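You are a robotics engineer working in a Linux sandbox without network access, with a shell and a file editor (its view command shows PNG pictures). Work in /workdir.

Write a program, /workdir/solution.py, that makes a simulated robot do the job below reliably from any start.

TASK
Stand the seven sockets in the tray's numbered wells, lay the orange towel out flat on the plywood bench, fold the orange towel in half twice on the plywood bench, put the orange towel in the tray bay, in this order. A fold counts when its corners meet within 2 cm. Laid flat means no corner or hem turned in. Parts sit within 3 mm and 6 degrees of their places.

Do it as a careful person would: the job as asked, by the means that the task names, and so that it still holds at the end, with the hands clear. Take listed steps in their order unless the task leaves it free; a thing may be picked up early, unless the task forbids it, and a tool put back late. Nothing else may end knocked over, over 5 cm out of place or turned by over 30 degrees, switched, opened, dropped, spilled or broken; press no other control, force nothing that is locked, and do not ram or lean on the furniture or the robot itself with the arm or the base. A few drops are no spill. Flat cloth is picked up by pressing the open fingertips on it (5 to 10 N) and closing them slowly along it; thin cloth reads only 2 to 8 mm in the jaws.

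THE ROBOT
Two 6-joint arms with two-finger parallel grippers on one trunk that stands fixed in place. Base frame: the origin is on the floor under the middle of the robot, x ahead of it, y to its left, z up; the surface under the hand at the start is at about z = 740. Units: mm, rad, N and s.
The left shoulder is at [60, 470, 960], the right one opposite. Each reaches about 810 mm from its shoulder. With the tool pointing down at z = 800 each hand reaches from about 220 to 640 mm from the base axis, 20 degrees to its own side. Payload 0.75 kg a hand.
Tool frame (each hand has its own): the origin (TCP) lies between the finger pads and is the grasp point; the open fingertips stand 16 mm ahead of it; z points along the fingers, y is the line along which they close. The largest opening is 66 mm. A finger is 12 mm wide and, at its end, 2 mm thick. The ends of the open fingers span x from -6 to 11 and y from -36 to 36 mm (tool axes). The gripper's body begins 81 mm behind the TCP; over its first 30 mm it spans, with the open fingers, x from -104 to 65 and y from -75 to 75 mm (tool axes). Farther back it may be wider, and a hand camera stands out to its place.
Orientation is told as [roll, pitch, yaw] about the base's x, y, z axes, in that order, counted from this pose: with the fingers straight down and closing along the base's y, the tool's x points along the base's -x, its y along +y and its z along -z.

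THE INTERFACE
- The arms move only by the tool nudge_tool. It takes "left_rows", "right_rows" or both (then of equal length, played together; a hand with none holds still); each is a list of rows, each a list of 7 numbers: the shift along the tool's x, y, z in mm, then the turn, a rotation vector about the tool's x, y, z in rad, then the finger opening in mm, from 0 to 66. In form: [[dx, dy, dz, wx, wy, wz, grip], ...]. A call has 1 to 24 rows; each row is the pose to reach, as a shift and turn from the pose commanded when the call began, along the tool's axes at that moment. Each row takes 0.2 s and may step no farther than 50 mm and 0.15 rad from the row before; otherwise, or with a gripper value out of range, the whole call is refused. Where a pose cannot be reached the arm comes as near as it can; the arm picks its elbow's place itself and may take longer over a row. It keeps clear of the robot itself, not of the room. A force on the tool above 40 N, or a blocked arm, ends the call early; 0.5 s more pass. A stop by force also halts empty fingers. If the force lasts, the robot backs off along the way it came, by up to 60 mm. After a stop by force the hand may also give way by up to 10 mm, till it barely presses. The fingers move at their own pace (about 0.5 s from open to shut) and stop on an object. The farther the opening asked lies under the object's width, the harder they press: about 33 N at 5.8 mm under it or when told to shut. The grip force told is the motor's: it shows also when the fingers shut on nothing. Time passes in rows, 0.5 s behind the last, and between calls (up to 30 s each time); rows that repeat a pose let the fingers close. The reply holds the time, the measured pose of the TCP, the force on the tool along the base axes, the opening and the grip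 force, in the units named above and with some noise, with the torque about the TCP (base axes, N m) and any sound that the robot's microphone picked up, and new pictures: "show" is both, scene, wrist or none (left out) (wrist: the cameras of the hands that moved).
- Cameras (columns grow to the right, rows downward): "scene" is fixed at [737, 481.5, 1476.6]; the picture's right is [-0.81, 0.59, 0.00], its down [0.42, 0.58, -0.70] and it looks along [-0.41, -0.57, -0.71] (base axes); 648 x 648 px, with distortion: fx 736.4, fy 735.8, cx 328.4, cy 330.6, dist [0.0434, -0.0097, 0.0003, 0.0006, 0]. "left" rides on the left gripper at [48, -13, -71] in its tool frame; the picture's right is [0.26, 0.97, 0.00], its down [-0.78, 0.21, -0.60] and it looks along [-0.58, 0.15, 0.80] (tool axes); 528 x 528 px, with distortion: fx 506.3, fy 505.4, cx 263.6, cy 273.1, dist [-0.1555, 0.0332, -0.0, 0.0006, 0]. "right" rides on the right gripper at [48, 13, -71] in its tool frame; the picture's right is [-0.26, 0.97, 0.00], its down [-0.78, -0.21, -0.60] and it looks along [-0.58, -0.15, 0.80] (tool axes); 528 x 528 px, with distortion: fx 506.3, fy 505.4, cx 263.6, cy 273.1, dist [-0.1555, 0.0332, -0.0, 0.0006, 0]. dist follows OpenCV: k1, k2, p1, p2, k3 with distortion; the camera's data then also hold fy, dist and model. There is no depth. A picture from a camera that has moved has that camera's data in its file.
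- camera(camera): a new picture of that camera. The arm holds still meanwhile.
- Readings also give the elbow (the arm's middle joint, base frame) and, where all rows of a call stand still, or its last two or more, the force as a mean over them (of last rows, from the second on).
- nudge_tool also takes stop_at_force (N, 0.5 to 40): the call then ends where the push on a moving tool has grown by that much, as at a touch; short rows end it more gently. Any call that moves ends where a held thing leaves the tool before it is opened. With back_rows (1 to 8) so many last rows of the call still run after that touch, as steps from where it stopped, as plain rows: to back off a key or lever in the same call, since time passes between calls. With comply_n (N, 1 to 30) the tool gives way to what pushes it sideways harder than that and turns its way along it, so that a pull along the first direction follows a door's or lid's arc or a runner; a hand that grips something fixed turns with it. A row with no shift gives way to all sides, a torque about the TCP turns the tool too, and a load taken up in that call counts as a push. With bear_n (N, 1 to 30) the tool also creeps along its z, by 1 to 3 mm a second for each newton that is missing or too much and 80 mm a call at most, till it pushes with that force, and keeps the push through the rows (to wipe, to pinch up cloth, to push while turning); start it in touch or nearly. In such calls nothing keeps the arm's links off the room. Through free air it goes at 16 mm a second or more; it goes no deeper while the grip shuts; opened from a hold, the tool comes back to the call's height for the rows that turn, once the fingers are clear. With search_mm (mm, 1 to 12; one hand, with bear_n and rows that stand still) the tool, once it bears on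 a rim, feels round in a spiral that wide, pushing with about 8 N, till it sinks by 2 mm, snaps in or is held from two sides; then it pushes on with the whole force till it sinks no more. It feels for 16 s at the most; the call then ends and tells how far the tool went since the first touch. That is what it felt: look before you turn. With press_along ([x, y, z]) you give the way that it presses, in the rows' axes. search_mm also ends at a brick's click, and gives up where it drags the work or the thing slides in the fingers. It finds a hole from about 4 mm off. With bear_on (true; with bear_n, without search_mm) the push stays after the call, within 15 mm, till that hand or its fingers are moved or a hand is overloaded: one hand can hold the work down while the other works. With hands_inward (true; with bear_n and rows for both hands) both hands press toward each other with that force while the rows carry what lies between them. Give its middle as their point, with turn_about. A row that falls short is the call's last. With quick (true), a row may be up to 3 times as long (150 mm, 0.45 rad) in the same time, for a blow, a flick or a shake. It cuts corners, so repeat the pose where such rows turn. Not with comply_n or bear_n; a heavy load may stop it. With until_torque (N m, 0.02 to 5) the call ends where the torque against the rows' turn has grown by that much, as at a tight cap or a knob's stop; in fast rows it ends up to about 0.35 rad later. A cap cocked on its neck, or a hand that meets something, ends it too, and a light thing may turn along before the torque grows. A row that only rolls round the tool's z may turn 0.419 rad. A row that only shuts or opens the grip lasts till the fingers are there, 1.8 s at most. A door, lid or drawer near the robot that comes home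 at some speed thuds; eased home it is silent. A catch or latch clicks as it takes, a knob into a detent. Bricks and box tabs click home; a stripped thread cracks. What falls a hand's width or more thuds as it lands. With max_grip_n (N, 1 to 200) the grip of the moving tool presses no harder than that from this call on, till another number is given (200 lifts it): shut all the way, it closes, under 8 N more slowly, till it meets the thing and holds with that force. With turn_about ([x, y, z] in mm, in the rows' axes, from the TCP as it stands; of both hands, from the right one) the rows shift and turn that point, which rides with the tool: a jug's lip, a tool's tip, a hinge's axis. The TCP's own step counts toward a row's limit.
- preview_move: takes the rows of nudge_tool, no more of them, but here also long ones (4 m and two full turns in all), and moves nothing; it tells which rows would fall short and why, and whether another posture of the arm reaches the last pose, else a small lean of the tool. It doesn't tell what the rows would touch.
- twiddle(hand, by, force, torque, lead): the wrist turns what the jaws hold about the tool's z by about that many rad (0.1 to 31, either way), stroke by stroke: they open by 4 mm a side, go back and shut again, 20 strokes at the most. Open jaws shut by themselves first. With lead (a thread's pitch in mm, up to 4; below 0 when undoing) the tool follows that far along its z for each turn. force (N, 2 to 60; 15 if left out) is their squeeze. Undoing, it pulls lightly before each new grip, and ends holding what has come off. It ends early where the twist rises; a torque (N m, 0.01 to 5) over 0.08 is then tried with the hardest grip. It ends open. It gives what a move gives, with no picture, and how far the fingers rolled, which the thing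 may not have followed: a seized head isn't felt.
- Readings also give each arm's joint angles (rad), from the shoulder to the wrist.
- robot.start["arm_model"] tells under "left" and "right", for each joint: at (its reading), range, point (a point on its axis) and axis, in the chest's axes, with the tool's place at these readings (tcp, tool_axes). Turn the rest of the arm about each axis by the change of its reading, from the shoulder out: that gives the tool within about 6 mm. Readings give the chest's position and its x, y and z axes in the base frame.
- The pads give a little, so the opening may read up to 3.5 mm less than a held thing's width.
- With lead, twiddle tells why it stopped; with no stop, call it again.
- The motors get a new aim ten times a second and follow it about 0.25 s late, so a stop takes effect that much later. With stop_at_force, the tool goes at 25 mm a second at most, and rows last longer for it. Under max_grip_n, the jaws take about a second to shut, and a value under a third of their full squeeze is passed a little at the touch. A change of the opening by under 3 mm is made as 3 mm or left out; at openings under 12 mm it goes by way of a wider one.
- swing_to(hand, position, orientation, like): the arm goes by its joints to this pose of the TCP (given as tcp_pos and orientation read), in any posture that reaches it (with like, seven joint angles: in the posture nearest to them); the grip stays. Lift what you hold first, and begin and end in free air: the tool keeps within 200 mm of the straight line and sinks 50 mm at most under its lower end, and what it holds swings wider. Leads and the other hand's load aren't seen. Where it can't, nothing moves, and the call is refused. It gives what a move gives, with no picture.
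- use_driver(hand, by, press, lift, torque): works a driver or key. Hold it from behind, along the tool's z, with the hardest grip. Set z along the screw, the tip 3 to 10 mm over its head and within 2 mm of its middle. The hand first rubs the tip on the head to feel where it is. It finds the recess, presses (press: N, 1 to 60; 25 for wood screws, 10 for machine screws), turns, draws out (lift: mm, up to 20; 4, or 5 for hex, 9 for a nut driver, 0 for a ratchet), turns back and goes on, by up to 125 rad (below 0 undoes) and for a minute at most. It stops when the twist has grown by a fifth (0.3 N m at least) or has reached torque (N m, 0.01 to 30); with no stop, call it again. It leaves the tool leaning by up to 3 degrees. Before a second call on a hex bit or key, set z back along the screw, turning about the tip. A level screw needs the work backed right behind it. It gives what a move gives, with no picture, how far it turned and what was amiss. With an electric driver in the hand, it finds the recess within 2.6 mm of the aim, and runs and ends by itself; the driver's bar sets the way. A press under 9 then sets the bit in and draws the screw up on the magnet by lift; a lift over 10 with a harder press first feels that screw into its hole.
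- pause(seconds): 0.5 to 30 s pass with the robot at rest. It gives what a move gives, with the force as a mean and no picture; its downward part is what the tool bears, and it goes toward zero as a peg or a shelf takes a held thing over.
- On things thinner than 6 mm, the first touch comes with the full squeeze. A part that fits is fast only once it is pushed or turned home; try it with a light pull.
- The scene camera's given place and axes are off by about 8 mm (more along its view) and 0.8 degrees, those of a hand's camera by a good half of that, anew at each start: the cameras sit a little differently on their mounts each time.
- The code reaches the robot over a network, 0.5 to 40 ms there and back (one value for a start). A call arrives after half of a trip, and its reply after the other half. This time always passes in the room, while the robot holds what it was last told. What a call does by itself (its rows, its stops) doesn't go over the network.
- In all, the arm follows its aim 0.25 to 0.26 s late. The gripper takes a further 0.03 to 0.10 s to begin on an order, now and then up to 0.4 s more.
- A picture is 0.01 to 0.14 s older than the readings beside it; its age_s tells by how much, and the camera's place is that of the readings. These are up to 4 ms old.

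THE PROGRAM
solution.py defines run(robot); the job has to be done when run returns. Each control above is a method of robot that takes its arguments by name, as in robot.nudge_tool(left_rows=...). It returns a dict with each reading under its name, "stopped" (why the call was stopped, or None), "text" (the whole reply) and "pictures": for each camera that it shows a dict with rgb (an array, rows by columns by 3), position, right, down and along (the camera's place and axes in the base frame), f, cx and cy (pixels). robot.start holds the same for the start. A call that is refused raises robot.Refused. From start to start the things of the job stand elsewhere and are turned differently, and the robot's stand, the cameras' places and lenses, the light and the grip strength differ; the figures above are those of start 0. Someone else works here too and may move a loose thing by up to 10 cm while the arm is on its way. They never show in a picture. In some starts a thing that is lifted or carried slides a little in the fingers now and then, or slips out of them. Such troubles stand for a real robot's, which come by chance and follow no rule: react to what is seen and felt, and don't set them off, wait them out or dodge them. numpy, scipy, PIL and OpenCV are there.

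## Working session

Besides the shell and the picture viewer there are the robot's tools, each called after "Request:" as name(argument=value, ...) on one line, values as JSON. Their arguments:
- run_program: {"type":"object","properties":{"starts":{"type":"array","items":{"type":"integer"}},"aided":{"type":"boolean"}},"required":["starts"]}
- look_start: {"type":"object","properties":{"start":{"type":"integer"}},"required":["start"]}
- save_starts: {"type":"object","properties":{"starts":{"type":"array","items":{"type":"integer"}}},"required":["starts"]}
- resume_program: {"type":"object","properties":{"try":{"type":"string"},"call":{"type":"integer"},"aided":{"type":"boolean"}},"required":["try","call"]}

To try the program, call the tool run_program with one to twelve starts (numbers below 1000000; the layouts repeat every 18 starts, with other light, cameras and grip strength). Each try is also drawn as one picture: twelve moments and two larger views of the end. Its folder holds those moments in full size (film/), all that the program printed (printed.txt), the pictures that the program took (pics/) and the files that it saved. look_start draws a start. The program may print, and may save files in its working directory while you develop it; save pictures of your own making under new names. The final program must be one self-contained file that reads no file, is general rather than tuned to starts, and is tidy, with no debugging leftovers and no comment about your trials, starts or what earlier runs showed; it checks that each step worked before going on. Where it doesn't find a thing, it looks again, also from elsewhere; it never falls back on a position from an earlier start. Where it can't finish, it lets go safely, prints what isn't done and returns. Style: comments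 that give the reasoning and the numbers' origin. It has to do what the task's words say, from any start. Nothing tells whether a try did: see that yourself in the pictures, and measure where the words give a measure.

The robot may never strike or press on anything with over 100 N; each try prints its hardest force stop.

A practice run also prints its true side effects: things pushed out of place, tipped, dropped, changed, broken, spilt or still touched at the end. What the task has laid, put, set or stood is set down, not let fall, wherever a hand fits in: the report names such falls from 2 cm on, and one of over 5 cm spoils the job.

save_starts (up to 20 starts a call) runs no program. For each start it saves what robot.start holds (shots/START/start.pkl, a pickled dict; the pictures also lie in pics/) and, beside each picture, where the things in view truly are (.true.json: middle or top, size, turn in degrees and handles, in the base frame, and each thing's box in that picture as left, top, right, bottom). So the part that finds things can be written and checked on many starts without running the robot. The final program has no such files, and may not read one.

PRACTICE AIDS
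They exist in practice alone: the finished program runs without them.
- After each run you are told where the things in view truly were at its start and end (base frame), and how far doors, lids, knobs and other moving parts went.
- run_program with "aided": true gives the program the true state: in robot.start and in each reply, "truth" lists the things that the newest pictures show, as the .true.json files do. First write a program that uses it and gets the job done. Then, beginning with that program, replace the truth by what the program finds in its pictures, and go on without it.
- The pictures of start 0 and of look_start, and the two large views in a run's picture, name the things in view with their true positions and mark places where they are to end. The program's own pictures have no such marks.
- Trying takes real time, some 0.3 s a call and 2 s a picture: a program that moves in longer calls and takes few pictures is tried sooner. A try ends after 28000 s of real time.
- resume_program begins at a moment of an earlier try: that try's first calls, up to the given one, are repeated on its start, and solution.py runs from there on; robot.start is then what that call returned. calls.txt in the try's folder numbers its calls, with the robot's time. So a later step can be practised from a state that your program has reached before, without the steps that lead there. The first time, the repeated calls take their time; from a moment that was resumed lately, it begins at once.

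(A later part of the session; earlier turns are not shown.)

```bash
cd /workdir; wc -l src/* dev/*.py dev/*.sh; cat src/f_towel.py
```

```text
   281 src/a_geometry.py
   250 src/b_arm.py
   204 src/c_tray.py
   140 src/d_cell.py
   519 src/e_sockets.py
   565 src/f_towel.py
    93 dev/base0.py
    17 dev/bp.py
    13 dev/bp2.py
    13 dev/c1.py
    85 dev/c2.py
    21 dev/c3.py
    33 dev/c4.py
    27 dev/c5.py
    18 dev/c6.py
     8 dev/c7.py
    25 dev/e1.py
    17 dev/e2.py
    23 dev/e3.py
    35 dev/e4.py
    22 dev/e5.py
    13 dev/e6.py
    32 dev/e_seat.py
    11 dev/e_size.py
    22 dev/e_size2.py
    21 dev/e_spot.py
    11 dev/f1.py
    40 dev/f2.py
    11 dev/f3.py
    77 dev/harness.py
    25 dev/j1.py
    41 dev/lib.py
     7 dev/m1.py
    22 dev/m2.py
    14 dev/m3.py
    16 dev/m4.py
    14 dev/names.py
    18 dev/p1.py
    16 dev/plot.py
    15 dev/q.py
    10 dev/q2.py
    17 dev/q3.py
    12 dev/q4.py
    14 dev/q5.py
     8 dev/q6.py
    16 dev/q7.py
    10 dev/q8.py
    21 dev/s1.py
    18 dev/s2.py
    23 dev/s3.py
    13 dev/s4.py
    26 dev/sc.py
     3 dev/stack.py
    27 dev/t1.py
    12 dev/t10.py
    10 dev/t11.py
    28 dev/t12.py
    26 dev/t13.py
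    13 dev/t14.py
    19 dev/t2.py
    27 dev/t3.py
     4 dev/t4.py
    13 dev/t5.py
    36 dev/t6.py
    27 dev/t7.py
     5 dev/t8.py
    15 dev/t9.py
    53 dev/tw.py
     9 dev/v1.py
    10 dev/v2.py
     9 dev/v3.py
    40 dev/vis.py
    13 dev/z.py
    15 dev/zc.py
     5 dev/lg.sh
     2 dev/mk.sh
     4 dev/sl.sh
     3 dev/sum.sh
     3 dev/tl.sh
     7 dev/two.sh
  3461 total
# ======================================================================================
# The towel
# ======================================================================================

LONG, SHORT, THICK = 434.0, 290.0, 4.0      # the towel, measured in pictures
DIAGONAL = float(np.hypot(LONG, SHORT))
# Fingertips tend to slide over flat cloth. Set down on either side of a corner, this far from
# its point, they push its hems up instead.
INSET, STRADDLE = 21.0, 64.0
SPAN = 410.0        # between the hands when a long hem is just taut
# Where the left hand lays its corner, from the bench's edge and from the tray's side: this it
# reaches wherever the tray stands, clear of the tray and of the robot's stand.
NEAR, SIDE = 62.0, 44.0
END_PINCH = {1: (0.1, 42.0), 2: (0.19, 42.0), 4: (0.34, 46.0)}      # by layers: the hand's roll and opening
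ROUNDS = 24         # a job without mishap takes seven


class Tip:
    """A point of the towel's outline that may be a corner."""

    def __init__(self, point, inward, score):
        self.point, self.inward, self.score = point, inward, score

    @property
    def hold(self):
        return self.point + INSET * self.inward


class Shape:
    """The towel's outline on the bench, as points 1 mm apart, counter-clockwise."""

    def __init__(self, grid, mask):
        contour = max(cv2.findContours(mask.astype(np.uint8), cv2.RETR_EXTERNAL, cv2.CHAIN_APPROX_NONE)[0], key=len)
        ring = ndimage.gaussian_filter1d(grid.place(contour[:, 0, ::-1]), 1.2, axis=0, mode="wrap")
        self.area = cv2.contourArea(ring.astype(np.float32), True)
        ring, self.area = ring[::int(np.sign(self.area)) or 1], abs(self.area)
        run = np.r_[0, np.cumsum(np.linalg.norm(np.diff(ring, axis=0), axis=1))]
        steps = np.arange(run[-1])
        self.ring = np.c_[np.interp(steps, run, ring[:, 0]), np.interp(steps, run, ring[:, 1]), np.full(len(steps), BENCH)]
        self.middle = at(grid.place(np.argwhere(mask).mean(0)), BENCH)

    def straight(self, index, way):
        """The outline leaving a point: a point on it, its direction and how far it runs straight."""
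        line = None
        for length in (20, 26, 34, 44, 58, 75, 100):
            points = self.ring[(index + way * np.arange(4, length)) % len(self.ring)]
            mean = points.mean(0)
            along = np.linalg.svd(points - mean, full_matrices=False)[2][0]
            if line and np.abs(np.cross(points - mean, along)[:, 2]).max() > 1.3:
                break
            line = mean, along * np.sign(along @ (points[-1] - points[0])), length
        return line

    def tips(self):
        """The outline's points, scored by how like a corner they are.

        Two hems meet sharply, square or (where the corner is creased) narrower, and run on
        straight; where folds make a point, it is blunt or its sides bend.
        """
        back, ahead = (np.roll(self.ring, k, 0) - self.ring for k in (16, -16))
        bend = np.arctan2(np.cross(ahead, back)[:, 2], (ahead * back).sum(1)) % (2 * np.pi)
        found = []
        for index in np.flatnonzero((bend == ndimage.minimum_filter1d(bend, 25, mode="wrap")) & (bend < 2.3)):
            (p, a, run_a), (q, b, run_b) = self.straight(index, 1), self.straight(index, -1)
            angle = np.arccos(np.clip(a @ b, -1, 1))
            meet = p + a * np.cross(q - p, b)[2] / (np.cross(a, b)[2] + 1e-9)
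            blunt = norm(meet - self.ring[index]) * np.tan(angle / 2)
            square = np.exp(-((angle - np.pi / 2) / (0.22 if angle > np.pi / 2 else 0.75)) ** 2)
            score = square * np.sqrt(min(run_a, 60) * min(run_b, 60)) / 60 / (1 + (blunt / 4) ** 2)
            found.append(Tip(self.ring[index], unit(a + b), max(score, 0.02)))
            found[-1].features = (angle, blunt, run_a, run_b)  #DBG
        return sorted(found, key=lambda tip: -tip.score)

    def box(self):
        """Corners of the smallest rectangle round it: near left, near right, far right, far left."""
        corners = cv2.boxPoints(cv2.minAreaRect(self.ring[:, :2].astype(np.float32)))
        corners = np.c_[corners, np.full(4, BENCH)]
        return corners[np.argsort([(bearing(c - corners.mean(0)) - np.pi / 2) % (2 * np.pi) for c in corners])]

    def corners(self):
        """The outline's points that reach farthest into the corners of its box."""
        box = self.box()
        outward = [unit(unit(c - box[k - 1]) + unit(c - box[(k + 1) % 4])) for k, c in enumerate(box)]
        return [Tip(self.ring[(self.ring @ out).argmax()], -out, 1.0) for out in outward]

    def fits(self, length, width, short, over, bent=22):
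        """True if this is a rectangle with straight sides, none too short or too long by so much."""
        corners = np.array([tip.point for tip in self.corners()])
        sides = np.linalg.norm(corners - np.roll(corners, -1, 0), axis=1)
        sides = np.roll(sides, int(sides[0] < sides[1])) - [length, width, length, width]
        rim = np.linspace(corners, np.roll(corners, -1, 0), 16).reshape(-1, 1, 3)
        bow = np.linalg.norm(rim - self.ring, axis=2).min(1).max()
        dbg("fits", length, width, sides, bow, self.area / length / width) if abs(self.area / length / width - 1) < 0.2 else None  #DBG
        return -short < sides.min() and sides.max() < over and bow < bent and self.area > 0.95 * length * width


class TowelWork(Cell):
    """Spreads the towel, folds it and lays it in the bay."""

    def __init__(self, robot):
        super().__init__(robot)
        self.let_go_at = []     # where the hands last let go of the towel, and how sure that it was a corner
        self.shakes = 0         # how often in a row it was shaken out by a hem
        self.random = np.random.default_rng(0)

    def spot(self, x, y, z=0.0):
        """A point of the free bench right of the tray: x from the bench's edge, y from the tray's side."""
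        return self.tray.place(-250 + x, -TRAY_HALF[1] - y, z)

    def in_wells(self):
        return [Socket(size, self.tray.well(size) - WELL_DEPTH * UP) for size in SIZES]

    # ---- finding ----

    def scan(self, near=None):
        """Look down on the towel until its whole outline has been seen."""
        grid = Grid(self.spot(-90, 700), self.spot(560, -330), 1.0)
        points, cover = grid.points(BENCH + THICK), np.full(grid.shape, np.inf)
        searches = [self.spot(x, y) for x, y in ((170, 230), (330, 120), (330, 400), (100, 480), (200, -150))]
        target, mask, tried = searches.pop(0) if near is None else near, None, []
        for _ in range(8):
            arm = self.look_down(target, 450) or self.look_down(target, 330)
            tried.append(target)
            if arm:
                view = self.look(arm)
                orange, seen = view.resample(points, view.orange(self.tray))
                cover = np.where(seen, np.minimum(cover, orange), cover)    # folds hide bench, never the reverse
            labels, count = ndimage.label(ndimage.binary_closing(np.isfinite(cover) & (cover > 0.3), iterations=3))
            sizes = np.bincount(labels.ravel())[1:]
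            if not count or sizes.max() < 2000:
                if not searches:
                    break
                target = searches.pop(0)
                continue
            mask = ndimage.binary_fill_holes(labels == 1 + sizes.argmax())
            unseen = points[ndimage.binary_dilation(mask, iterations=3) & ~mask & np.isinf(cover)]
            if len(unseen) < 12:
                break
            # Aim a little beyond the unseen stretch that lies farthest from all aims so far.
            edge = unseen[np.min([np.linalg.norm(unseen - aim, axis=1) for aim in tried], 0).argmax()]
            target = unseen[np.linalg.norm(unseen - edge, axis=1) < 250].mean(0)
        if mask is None:
            raise Stuck("the towel is not to be seen")
        shape = Shape(grid, mask)
        dbg_scan(self, grid, mask, shape)  #DBG
        return shape

    # ---- handling ----

    def pinch_pose(self, arm, point, along, goal=None, turned=0.0, opening=STRADDLE):
        """The best pose for a pinch whose ridge runs about along this direction, or None.

        The wrist must be left room to turn the cloth by an angle on its way to goal.
        """
        best, out = (np.inf, None), arm.outward(point)
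        swing = 0.0 if goal is None else turned - wrap(arm.outward(goal) - out)
        for off in (0, -0.25, 0.25, -0.5, 0.5) if (point - self.spot(0, 0)) @ heading(self.tray.yaw) > 6 else ():
            towards = out + wrap(bearing(along) + off - out, np.pi)
            for yaw in (towards, towards + np.pi):
                spin = max(abs(wrap(yaw - out)), abs(wrap(yaw - out) + swing))
                pose = arm.holding_pose(point + THICK * UP, yaw, towards, most=0.7) if spin < 2.75 else None
                if pose and self.clearance((pose[0] + 3 * UP, pose[1]), opening, self.in_wells()) > 3:
                    cost = 2 * abs(off) + 0.2 * spin + norm(lean_and_yaw(pose[1])[0])
                    best = min(best, (cost, pose), key=lambda option: option[0])
        return best[1]

    def touch(self, arm, pose, opening, force):
        """Bring the fingertips just over the cloth. Returns the options that press them down on it."""
        self.park(*[other for other in self.arms if other is not arm and other.grip > 0])
        self.travel(arm, (pose[0] + 45 * UP, pose[1]), grip=opening)
        miss = self.creep(arm, (pose[0] + 3 * UP, pose[1]), -UP, (20, 8, 0))
        dbg("touch miss", miss)  #DBG
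        return dict(bear_n=force, press_along=[float(k) for k in arm.command[1].T @ -UP])

    def pinch(self, arm, pose, opening=STRADDLE, force=5.0, follow=np.zeros(3)):
        """Press the fingertips on the cloth and close them slowly. True if cloth is in the jaws.

        The hand moves by follow for each millimetre that a finger closes.
        """
        press = self.touch(arm, pose, opening, force)
        if force > 5:
            self.set_grip(arm, opening, 6, **press)
            dbg('pressed', arm.tip, 'outer z', arm.tip[2] - BENCH - arm.gap / 2 * abs(arm.pose[1][2, 1]), arm.force)  #DBG
        for _ in range(3):      # cloth that slides off a pad is taken for a loss, and halts the fingers
            grips = np.r_[[arm.gap] * 5, np.linspace(arm.gap - 4, 0, 12), 0, 0]
            (pos, axes), closed = arm.goal, (arm.gap - np.maximum(grips, 8)).clip(0) / 2
            if not self.play({arm: [(pos + k * follow, axes) for k in closed]}, {arm: grips}, **press):
                break
        dbg("pinch", arm.name, "tip", arm.tip, "lean", norm(lean_and_yaw(pose[1])[0]), "force", arm.force, "GAP", arm.gap)  #DBG
        return arm.gap > 1.0

    def end_pose(self, arm, end, way, layers):
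        """The pose with one fingertip on the bench before a folded end and the other on its layers.

        way points into the cloth. The hand is rolled by the layers' thickness. None if out of reach.
        """
        out, (roll, opening) = arm.outward(end), END_PINCH[layers]
        yaw = out + wrap(bearing(way) + np.pi / 2 - out, np.pi)
        for pitch in np.arange(0, 0.76 if layers == 1 else 0.31, 0.03):
            axes = turn(roll * np.cross(way, UP)) @ tool_axes(yaw, pitch)
            across = axes[:, 1] * np.sign(axes[:, 1] @ way)
            pos = end - 8 * way + opening / 2 * across - TIP * axes[:, 2]
            if arm.reaches(pos, axes) and self.clearance((pos + 3 * UP, axes), opening, self.in_wells()) > 3:
                return pos, axes
        return None

    def pinch_end(self, arm, pose, way, layers):
        """Push a folded end up against the finger that stays on it. True if all layers are in the jaws."""
        self.pinch(arm, pose, END_PINCH[layers][1], 10.0, way - abs(pose[1][2, 1]) * UP)
        return arm.gap > 2.0 * layers - (layers == 1)

    def sweep(self, routes, speed=150.0, **options):
        """Lead the fingertips through lists of (point, yaw), the arms in step, at this many mm/s."""
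        routes = {arm: [(arm.goal[0] + TIP * arm.goal[1][:, 2], lean_and_yaw(arm.goal[1])[1])] + list(route)
                  for arm, route in routes.items()}
        paths = {arm: [] for arm in routes}
        for leg in range(len(next(iter(routes.values()))) - 1):
            count = max(int(np.ceil(norm(route[leg + 1][0] - route[leg][0]) / (0.2 * speed) + 1e-6)) for route in routes.values())
            for arm, route in routes.items():
                (a, _), (b, _) = route[leg:leg + 2]
                yaw_a, yaw_b = (arm.outward(p) + wrap(yaw - arm.outward(p)) for p, yaw in route[leg:leg + 2])
                for k in np.arange(1, count + 1) / count:
                    paths[arm].append(self.carrying_pose(arm, a + k * (b - a), yaw_a + k * (yaw_b - yaw_a)))
        return self.play({arm: path + path[-1:] for arm, path in paths.items()}, **options)

    @staticmethod
    def carrying_pose(arm, tip, yaw):
        """The most upright pose for the fingertips at a point, or as near to it as they come."""
        out = arm.outward(tip)
        towards = out + np.pi * (norm((tip - arm.shoulder)[:2]) < 300)
        for short in range(0, 400, 5):
            pose = arm.holding_pose(tip - short * heading(out), yaw, towards, most=1.7, slack=10)
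            if pose:
                return pose
        raise Stuck(f"the {arm.name} hand does not reach {tip.round()}")

    def release(self, *arms, opening=30.0, follow=np.zeros(3)):
        """Open the fingers and raise the hands, which move by follow for each millimetre that a finger opens."""
< truncated lines 321-396 >
...d)
            if poses[arm] is None:
                return None
            yaws[arm] = lean_and_yaw(poses[arm][1])[1] + turned
        return poses, yaws

    def best_pair(self, tips):
        """The two tips that promise most, with their pinches; None if no pair is worth a try."""
        options = []
        for a in tips:
            for b in tips:
                span = norm(a.point - b.point)
                if span > SHORT + 10 and (a.point - b.point)[1] > 0.3 * span:
                    # A long hem is the aim. Only opposite corners lie farther apart; laid down
                    # from those, the towel shows all four.
                    if span > LONG + 20:
                        options.append((0.1 + 0.02 * (a.score + b.score) + 1e-4 * span, a, b))
                    else:
                        options.append((np.interp(span, (SHORT + 10, LONG - 30), (0.4, 1)) * a.score * b.score, a, b))
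        for worth, a, b in sorted(options, key=lambda option: -option[0]):
            plan = worth > 0.06 and self.pair_poses(a, b)
            if plan:
                dbg("PAIR", worth, a.point, b.point)  #DBG
                return ((a, b), *plan)
        return None

    def spread(self, shape):
        """Take the towel a step nearer to lying flat.

        Shaking it out once more mends a small flaw; a large one comes back until the towel is hung anew.
        """
        tips, corners, nearly = shape.tips(), shape.corners(), shape.area > 0.8 * LONG * SHORT
        if nearly and self.shakes < 3 and norm(corners[0].point - corners[1].point) > SHORT + 60:
            plan = self.pair_poses(*corners[:2])
            if plan and not shape.fits(LONG, SHORT, 16, 12):
                return self.shake_out(corners[:2], *plan)
            self.shakes += 0.5
            return self.slide(shape)
        if not self.shakes:
            for point, score in self.let_go_at:     # a corner stays creased from the pinch
                for tip in sorted(tips, key=lambda tip: norm(tip.hold - point))[:1]:
                    tip.score = max(tip.score, 0.9 * score) if norm(tip.hold - point) < 30 else tip.score
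            pair = self.best_pair(tips)
            if pair:
                return self.shake_out(*pair)
        # Folded on a diagonal, the towel opens only by its upper layer's long hem. Hung from its far
        # right corner, it comes to lie so that the hands reach that hem.
        favoured = unit(self.spot(1, 1) - self.spot(0, 0)) * bool(self.shakes)
        self.shakes, tips = 0, [tip for tip in tips if self.trail_pose(tip)[0]]
        if not tips:
            return self.upset(shape)
        # Chance has a say, so that a pinch that fails is not tried for ever.
        return self.trail(max(tips, key=lambda tip: (0.15 + tip.score) * norm(tip.point - shape.middle) ** 2
                              * np.exp(2 * unit(tip.point - shape.middle) @ favoured) * self.random.uniform(0.6, 1)))

    def slide(self, shape):
        """Draw the open towel, by its leading side, to where both hands reach its near hem."""
        a, b = (tip.point for tip in shape.corners()[:2])
        arm, way = self.right, self.spot(42, SIDE + SPAN / 2) - (a + b) / 2
        lead = shape.ring[((shape.ring - shape.middle) @ way / np.linalg.norm(shape.ring - shape.middle, axis=1)).argmax()]
        poses = (self.pinch_pose(arm, point, point - arm.shoulder, opening=20.0) for point in np.linspace(lead - 35 * unit(way), shape.middle, 6))
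        pose = next((pose for pose in poses if pose), None)
        if pose is None:
            return self.upset(shape)
        press = self.touch(arm, pose, 20.0, 5.0)
        self.set_grip(arm, 20.0, 6, **press)
        self.play({arm: arm.glide(arm.goal, (arm.goal[0] + way, arm.goal[1]), 8)}, **press)
        self.shift(arm, 70 * UP, step=20)

    def upset(self, shape):
        """Lift the towel by its top layer alone, so that any folds fall open, and lay it on the free bench."""
        inward = [unit(shape.middle - point) for point in shape.ring[::40]]
        places = [(shape.middle, heading(k * np.pi / 4)) for k in range(4)]
        places += [(point + 45 * way, way) for point, way in zip(shape.ring[::40], inward)]
        self.random.shuffle(places)
        self.shakes, self.let_go_at = 0, []
        for point, along in places:
            for arm in self.arms[::-1]:
                # The layers' height is not known: the fingers feel their way down from above them.
                pose = self.pinch_pose(arm, at(point, BENCH + 30), along, opening=44.0)
                if pose and self.clearance((pose[0] - 18 * UP, pose[1]), 44.0, self.in_wells()) > 3:
                    if self.pinch(arm, pose, 44.0, 7.0):
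                        self.sweep({arm: [(at(point, BENCH + 470), lean_and_yaw(pose[1])[1])]})
                    return self.give_up_hold()
        raise Stuck("the towel lies out of reach")

    # ---- folding ----

    def corner_in(self, view, guess, inward):
        """The square corner near guess, with hems along the tray's sides, that fits a picture best.

        The hems tell where it is even when its point is hidden.
        """
        signs = np.sign([inward @ heading(self.tray.yaw), inward @ heading(self.tray.yaw + np.pi / 2)])
        steps = np.arange(-50.0, 71)
        points = (guess + steps[:, None, None] * signs[0] * heading(self.tray.yaw)
                  + steps[:, None] * signs[1] * heading(self.tray.yaw + np.pi / 2))
        orange, seen = view.resample(points, view.orange(self.tray))
        votes = np.where(orange > 0.3, 1.0, -1.0) * seen
        inside = votes[::-1, ::-1].cumsum(0).cumsum(1)[::-1, ::-1]
        return points[np.unravel_index((inside - 3 * (np.abs(steps[:, None]) + np.abs(steps))).argmax(), inside.shape)]

    def steer(self, goals, yaws):
        """Bring fingertips to points, allowing for the lag that their last move left.

        What two hands lag towards each other is the pull of the hem, and is left alone.
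        """
        lags = {arm: arm.goal[0] - arm.pose[0] for arm in goals}
        sideways = np.mean([lag[1] for lag in lags.values()])
        return self.sweep({arm: [(goals[arm] + [lag[0], sideways, lag[2]], yaws[arm])] for arm, lag in lags.items()}, 80)

    def fold_across(self, shape):
        """Halve the flat towel's width.

        Corners pinched from above cannot be turned over, so it is the other half that turns: the
        towel is hung from its near corners, laid down forwards, and the held half is drawn back.
        """
        poses, yaws = self.pair_poses(*shape.corners()[:2])
        if not self.lift_by_two(poses):
            return self.give_up_hold()
        ahead, leftward = heading(self.tray.yaw), heading(self.tray.yaw + np.pi / 2)
        # Lowered behind the bench's edge and drawn over it, the free hem cannot tuck under.
        for stages in (((30, 150), (-25, 300)), ((-25, 200),), ((60, 190), (172, 165)), ((172, 115), (127, 100))):
            if self.abreast(yaws, *[(x, z, SPAN) for x, z in stages]):
                return self.give_up_hold()
            self.wait(0.7)      # lets the swing die down
        tell(self, 'f1 drawn')  #DBG
        corners = {arm: self.spot(42, SIDE + SPAN / 2 - arm.side * LONG / 2, THICK) for arm in self.arms}
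        for short, height in ((55, 38), (38, 22), (12, 11)):
            # The inner layer has the shorter way round the second fold, so it is set back a little.
            middle = np.mean(list(corners.values()), 0) + 3 * leftward
            if self.steer({arm: corner + short * ahead + height * UP + ((middle - corner) @ leftward + arm.side * SPAN / 2) * leftward
                           for arm, corner in corners.items()}, yaws):
                return self.give_up_hold()
            if height > 20:
                corners = {arm: self.corner_in(self.look(arm), corners[arm], ahead - arm.side * leftward) for arm in self.arms}
                dbg('corners', spots(self, np.array(list(corners.values()))))  #DBG
        tell(self, 'f1 over')  #DBG
        self.release(*self.arms)
        tell(self, 'f1 released')  #DBG

    def hem_poses(self, shape):
        """Each hand's pinch of the near hem, close to its corner; None if out of reach."""
        a, b = (tip.point for tip in shape.corners()[:2])
        poses = {}
        for arm, point in ((self.left, a + P['in'] * unit(b - a)), (self.right, b + P['in'] * unit(a - b))):
            point = shape.ring[np.linalg.norm(shape.ring - point, axis=1).argmin()]
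            poses[arm] = self.tray.local(point)[0] > -250 + 14 and self.end_pose(arm, point, np.cross(UP, unit(b - a)), 1)
        return poses if all(poses.values()) else None

    def fold_across_b(self, shape):
        a, b = (tip.point for tip in shape.corners()[:2])
        poses, way = self.hem_poses(shape), np.cross(UP, unit(b - a))
        ahead, leftward = heading(self.tray.yaw), heading(self.tray.yaw + np.pi / 2)
        yaws = {arm: lean_and_yaw(poses[arm][1])[1] + self.tray.yaw - bearing(way) for arm in self.arms}
        if not all(self.pinch_end(arm, poses[arm], way, 1) for arm in self.arms):
            return self.give_up_hold()
        tell(self, 'f1 pinched')  #DBG
        for arm in self.arms: self.look(arm)  #DBG
        span = LONG - 2 * P['in'] + P['taut']
        # Lowered behind the bench's edge and drawn over it, the free hem cannot tuck under.
        for stages in (((60, 150), (-25, 315)), ((-25, 215),), ((70, 200), (220, 175)), ((205, 120), (140, 100))):
            if self.abreast(yaws, *[(x, z, span) for x, z in stages]):
                return self.give_up_hold()
            self.wait(0.7)      # lets the swing die down
        tell(self, 'f1 drawn')  #DBG
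        corners = {arm: self.spot(42, SIDE + span / 2 - arm.side * LONG / 2, THICK) for arm in self.arms}
        for short, height in ((70, 42), (52, 26), (P['dx'], P['dz'])):
            if self.steer({arm: self.spot((corner - self.spot(0, 0)) @ ahead + short, SIDE + span * (arm is self.right) - P['dy'], THICK + height)
                           for arm, corner in corners.items()}, yaws):
                return self.give_up_hold()
            if short > 50:
                corners = {arm: self.corner_in(self.look(arm), corners[arm], ahead - arm.side * leftward) for arm in self.arms}
                dbg('corners', spots(self, np.array(list(corners.values()))))  #DBG
        tell(self, 'f1 over')  #DBG
        self.release(*self.arms, opening=44.0, follow=-ahead)
        tell(self, 'f1 released')  #DBG

    def fold_along(self, shape):
        """Lay the right end of the folded strip on its left end.

        It is carried low: hanging high from one point, its sides would curl into a tube.
        """
        arm, (a, b, c, d) = self.right, (tip.point for tip in shape.corners())
        way = unit(a - b)
        across = np.cross(way, UP)
        pose = self.end_pose(arm, b + P['hold'] * unit(c - b), way, 2)
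        if pose is None or not self.pinch_end(arm, pose, way, 2):
            return self.give_up_hold()
        tell(self, 'f2 pinched')  #DBG
        # The pinch gathers 6 mm of the end, and leaves its corners some 24 mm ahead of the fingers.
        hold, yaw = at(arm.tip, BENCH), lean_and_yaw(pose[1])[1]
        goal = a + ((hold - b) @ across - 6) * across - 24 * way
        dbg('f2 goal', spots(self, np.array([a, b, c, d, hold, goal])))  #DBG
        route = [(hold + 25 * way + 55 * UP, yaw), (hold + 55 * way + 70 * UP, yaw), (goal - 35 * way + 70 * UP, yaw)]
        if self.sweep({arm: route}) or any(self.steer({arm: goal - k * way + z * UP}, {arm: yaw}) for k, z in ((10, 40), (0, 18))):
            return self.give_up_hold()
        tell(self, 'f2 over')  #DBG
        self.release(arm)
        tell(self, 'f2 released')  #DBG

    def stow(self, shape):
        """Carry the folded towel into the bay by its open end, which keeps the layers together.

        Where the left hand does not reach that end, the right one takes it and turns it about.
        """
        a, b, c, d = (tip.point for tip in shape.corners())
        way = unit(b + c - a - d)
        goals = {arm: self.tray.place(BAY_X, 82 * arm.side, TRAY_FLOOR) for arm in self.arms}
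        plans = ((arm, self.end_pose(arm, a + part * (d - a), way, 4)) for part in (0.45, 0.4, 0.35, 0.3) for arm in self.arms
                 if arm.holding_pose(goals[arm], 0, arm.outward(goals[arm]), most=0.5))
        arm, pose = next((plan for plan in plans if plan[1]), (None, None))
        if pose is None or not self.pinch_end(arm, pose, way, 4):
            return self.give_up_hold()
        tell(self, 'st pinched')  #DBG
        hold, yaw, trailing = at(arm.tip, BENCH), lean_and_yaw(pose[1])[1], heading(self.tray.yaw - arm.side * np.pi / 2)
        route = [(hold + 30 * way + 90 * UP, yaw), (hold + 60 * way + 275 * UP, yaw)]
        yaw += bearing(trailing) - bearing(way)
        route += [(goals[arm] + 172 * trailing + 265 * UP, yaw)]
        # The fold touches down near the bay's end, and the hand comes down on an arc round it.
        arc = [(goals[arm] + k * trailing + z * UP, yaw) for k, z in ((172, 205), (145, 180), (85, 160), (35, 115), (8, 55))]
        if self.sweep({arm: route}) or self.sweep({arm: arc}, 100) or self.steer({arm: goals[arm] + 14 * UP}, {arm: yaw}):
            return self.give_up_hold()
        tell(self, 'st over')  #DBG
        self.release(arm, opening=40.0)
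        tell(self, 'st released')  #DBG

    def handle_towel(self):
        """Spread, fold and stow the towel, going by its outline after each step.

        A step that missed is tried again; one that spoilt the folds sends the work back to spreading.
        """
        steps = (self.spread, self.fold_across, self.fold_along, self.stow)
        stage, repeats = 0, 0
        for _ in range(ROUNDS):
            shape = self.scan((self.spot(170, 230), self.spot(120, 240), self.spot(120, 140), self.tray.pos)[stage])
            in_bay = (np.abs(self.tray.local(shape.ring) - [BAY_X, 0, 0])[:, :2] < BAY_HALF + 4).all()
            packet = shape.fits(LONG / 2, SHORT / 2, *((45, 30) if in_bay else (25, 30)), 32)
            flat = shape.fits(LONG, SHORT, 16, 12) and self.pair_poses(*shape.corners()[:2])
            shown = (True, flat, shape.fits(LONG, SHORT / 2, 22, 22, 28), packet, packet and in_bay)
            before, stage = stage, max(k for k in (0, 1, stage, stage + 1) if shown[k])
            repeats = repeats + 1 if stage == before > 0 else 0
            dbg("STAGE", before, stage, repeats)  #DBG
            closeups(self, shape, before, stage)  #DBG
            if stage == len(steps):
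                return shape
            if (stage < before and shape.area < 0.6 * LONG * SHORT) or repeats > 2:
                stage = 0
                self.upset(shape)
            else:
                steps[stage](shape)
        raise Stuck("the towel is not " + ("laid flat", "folded", "folded twice", "in the bay")[stage])
```

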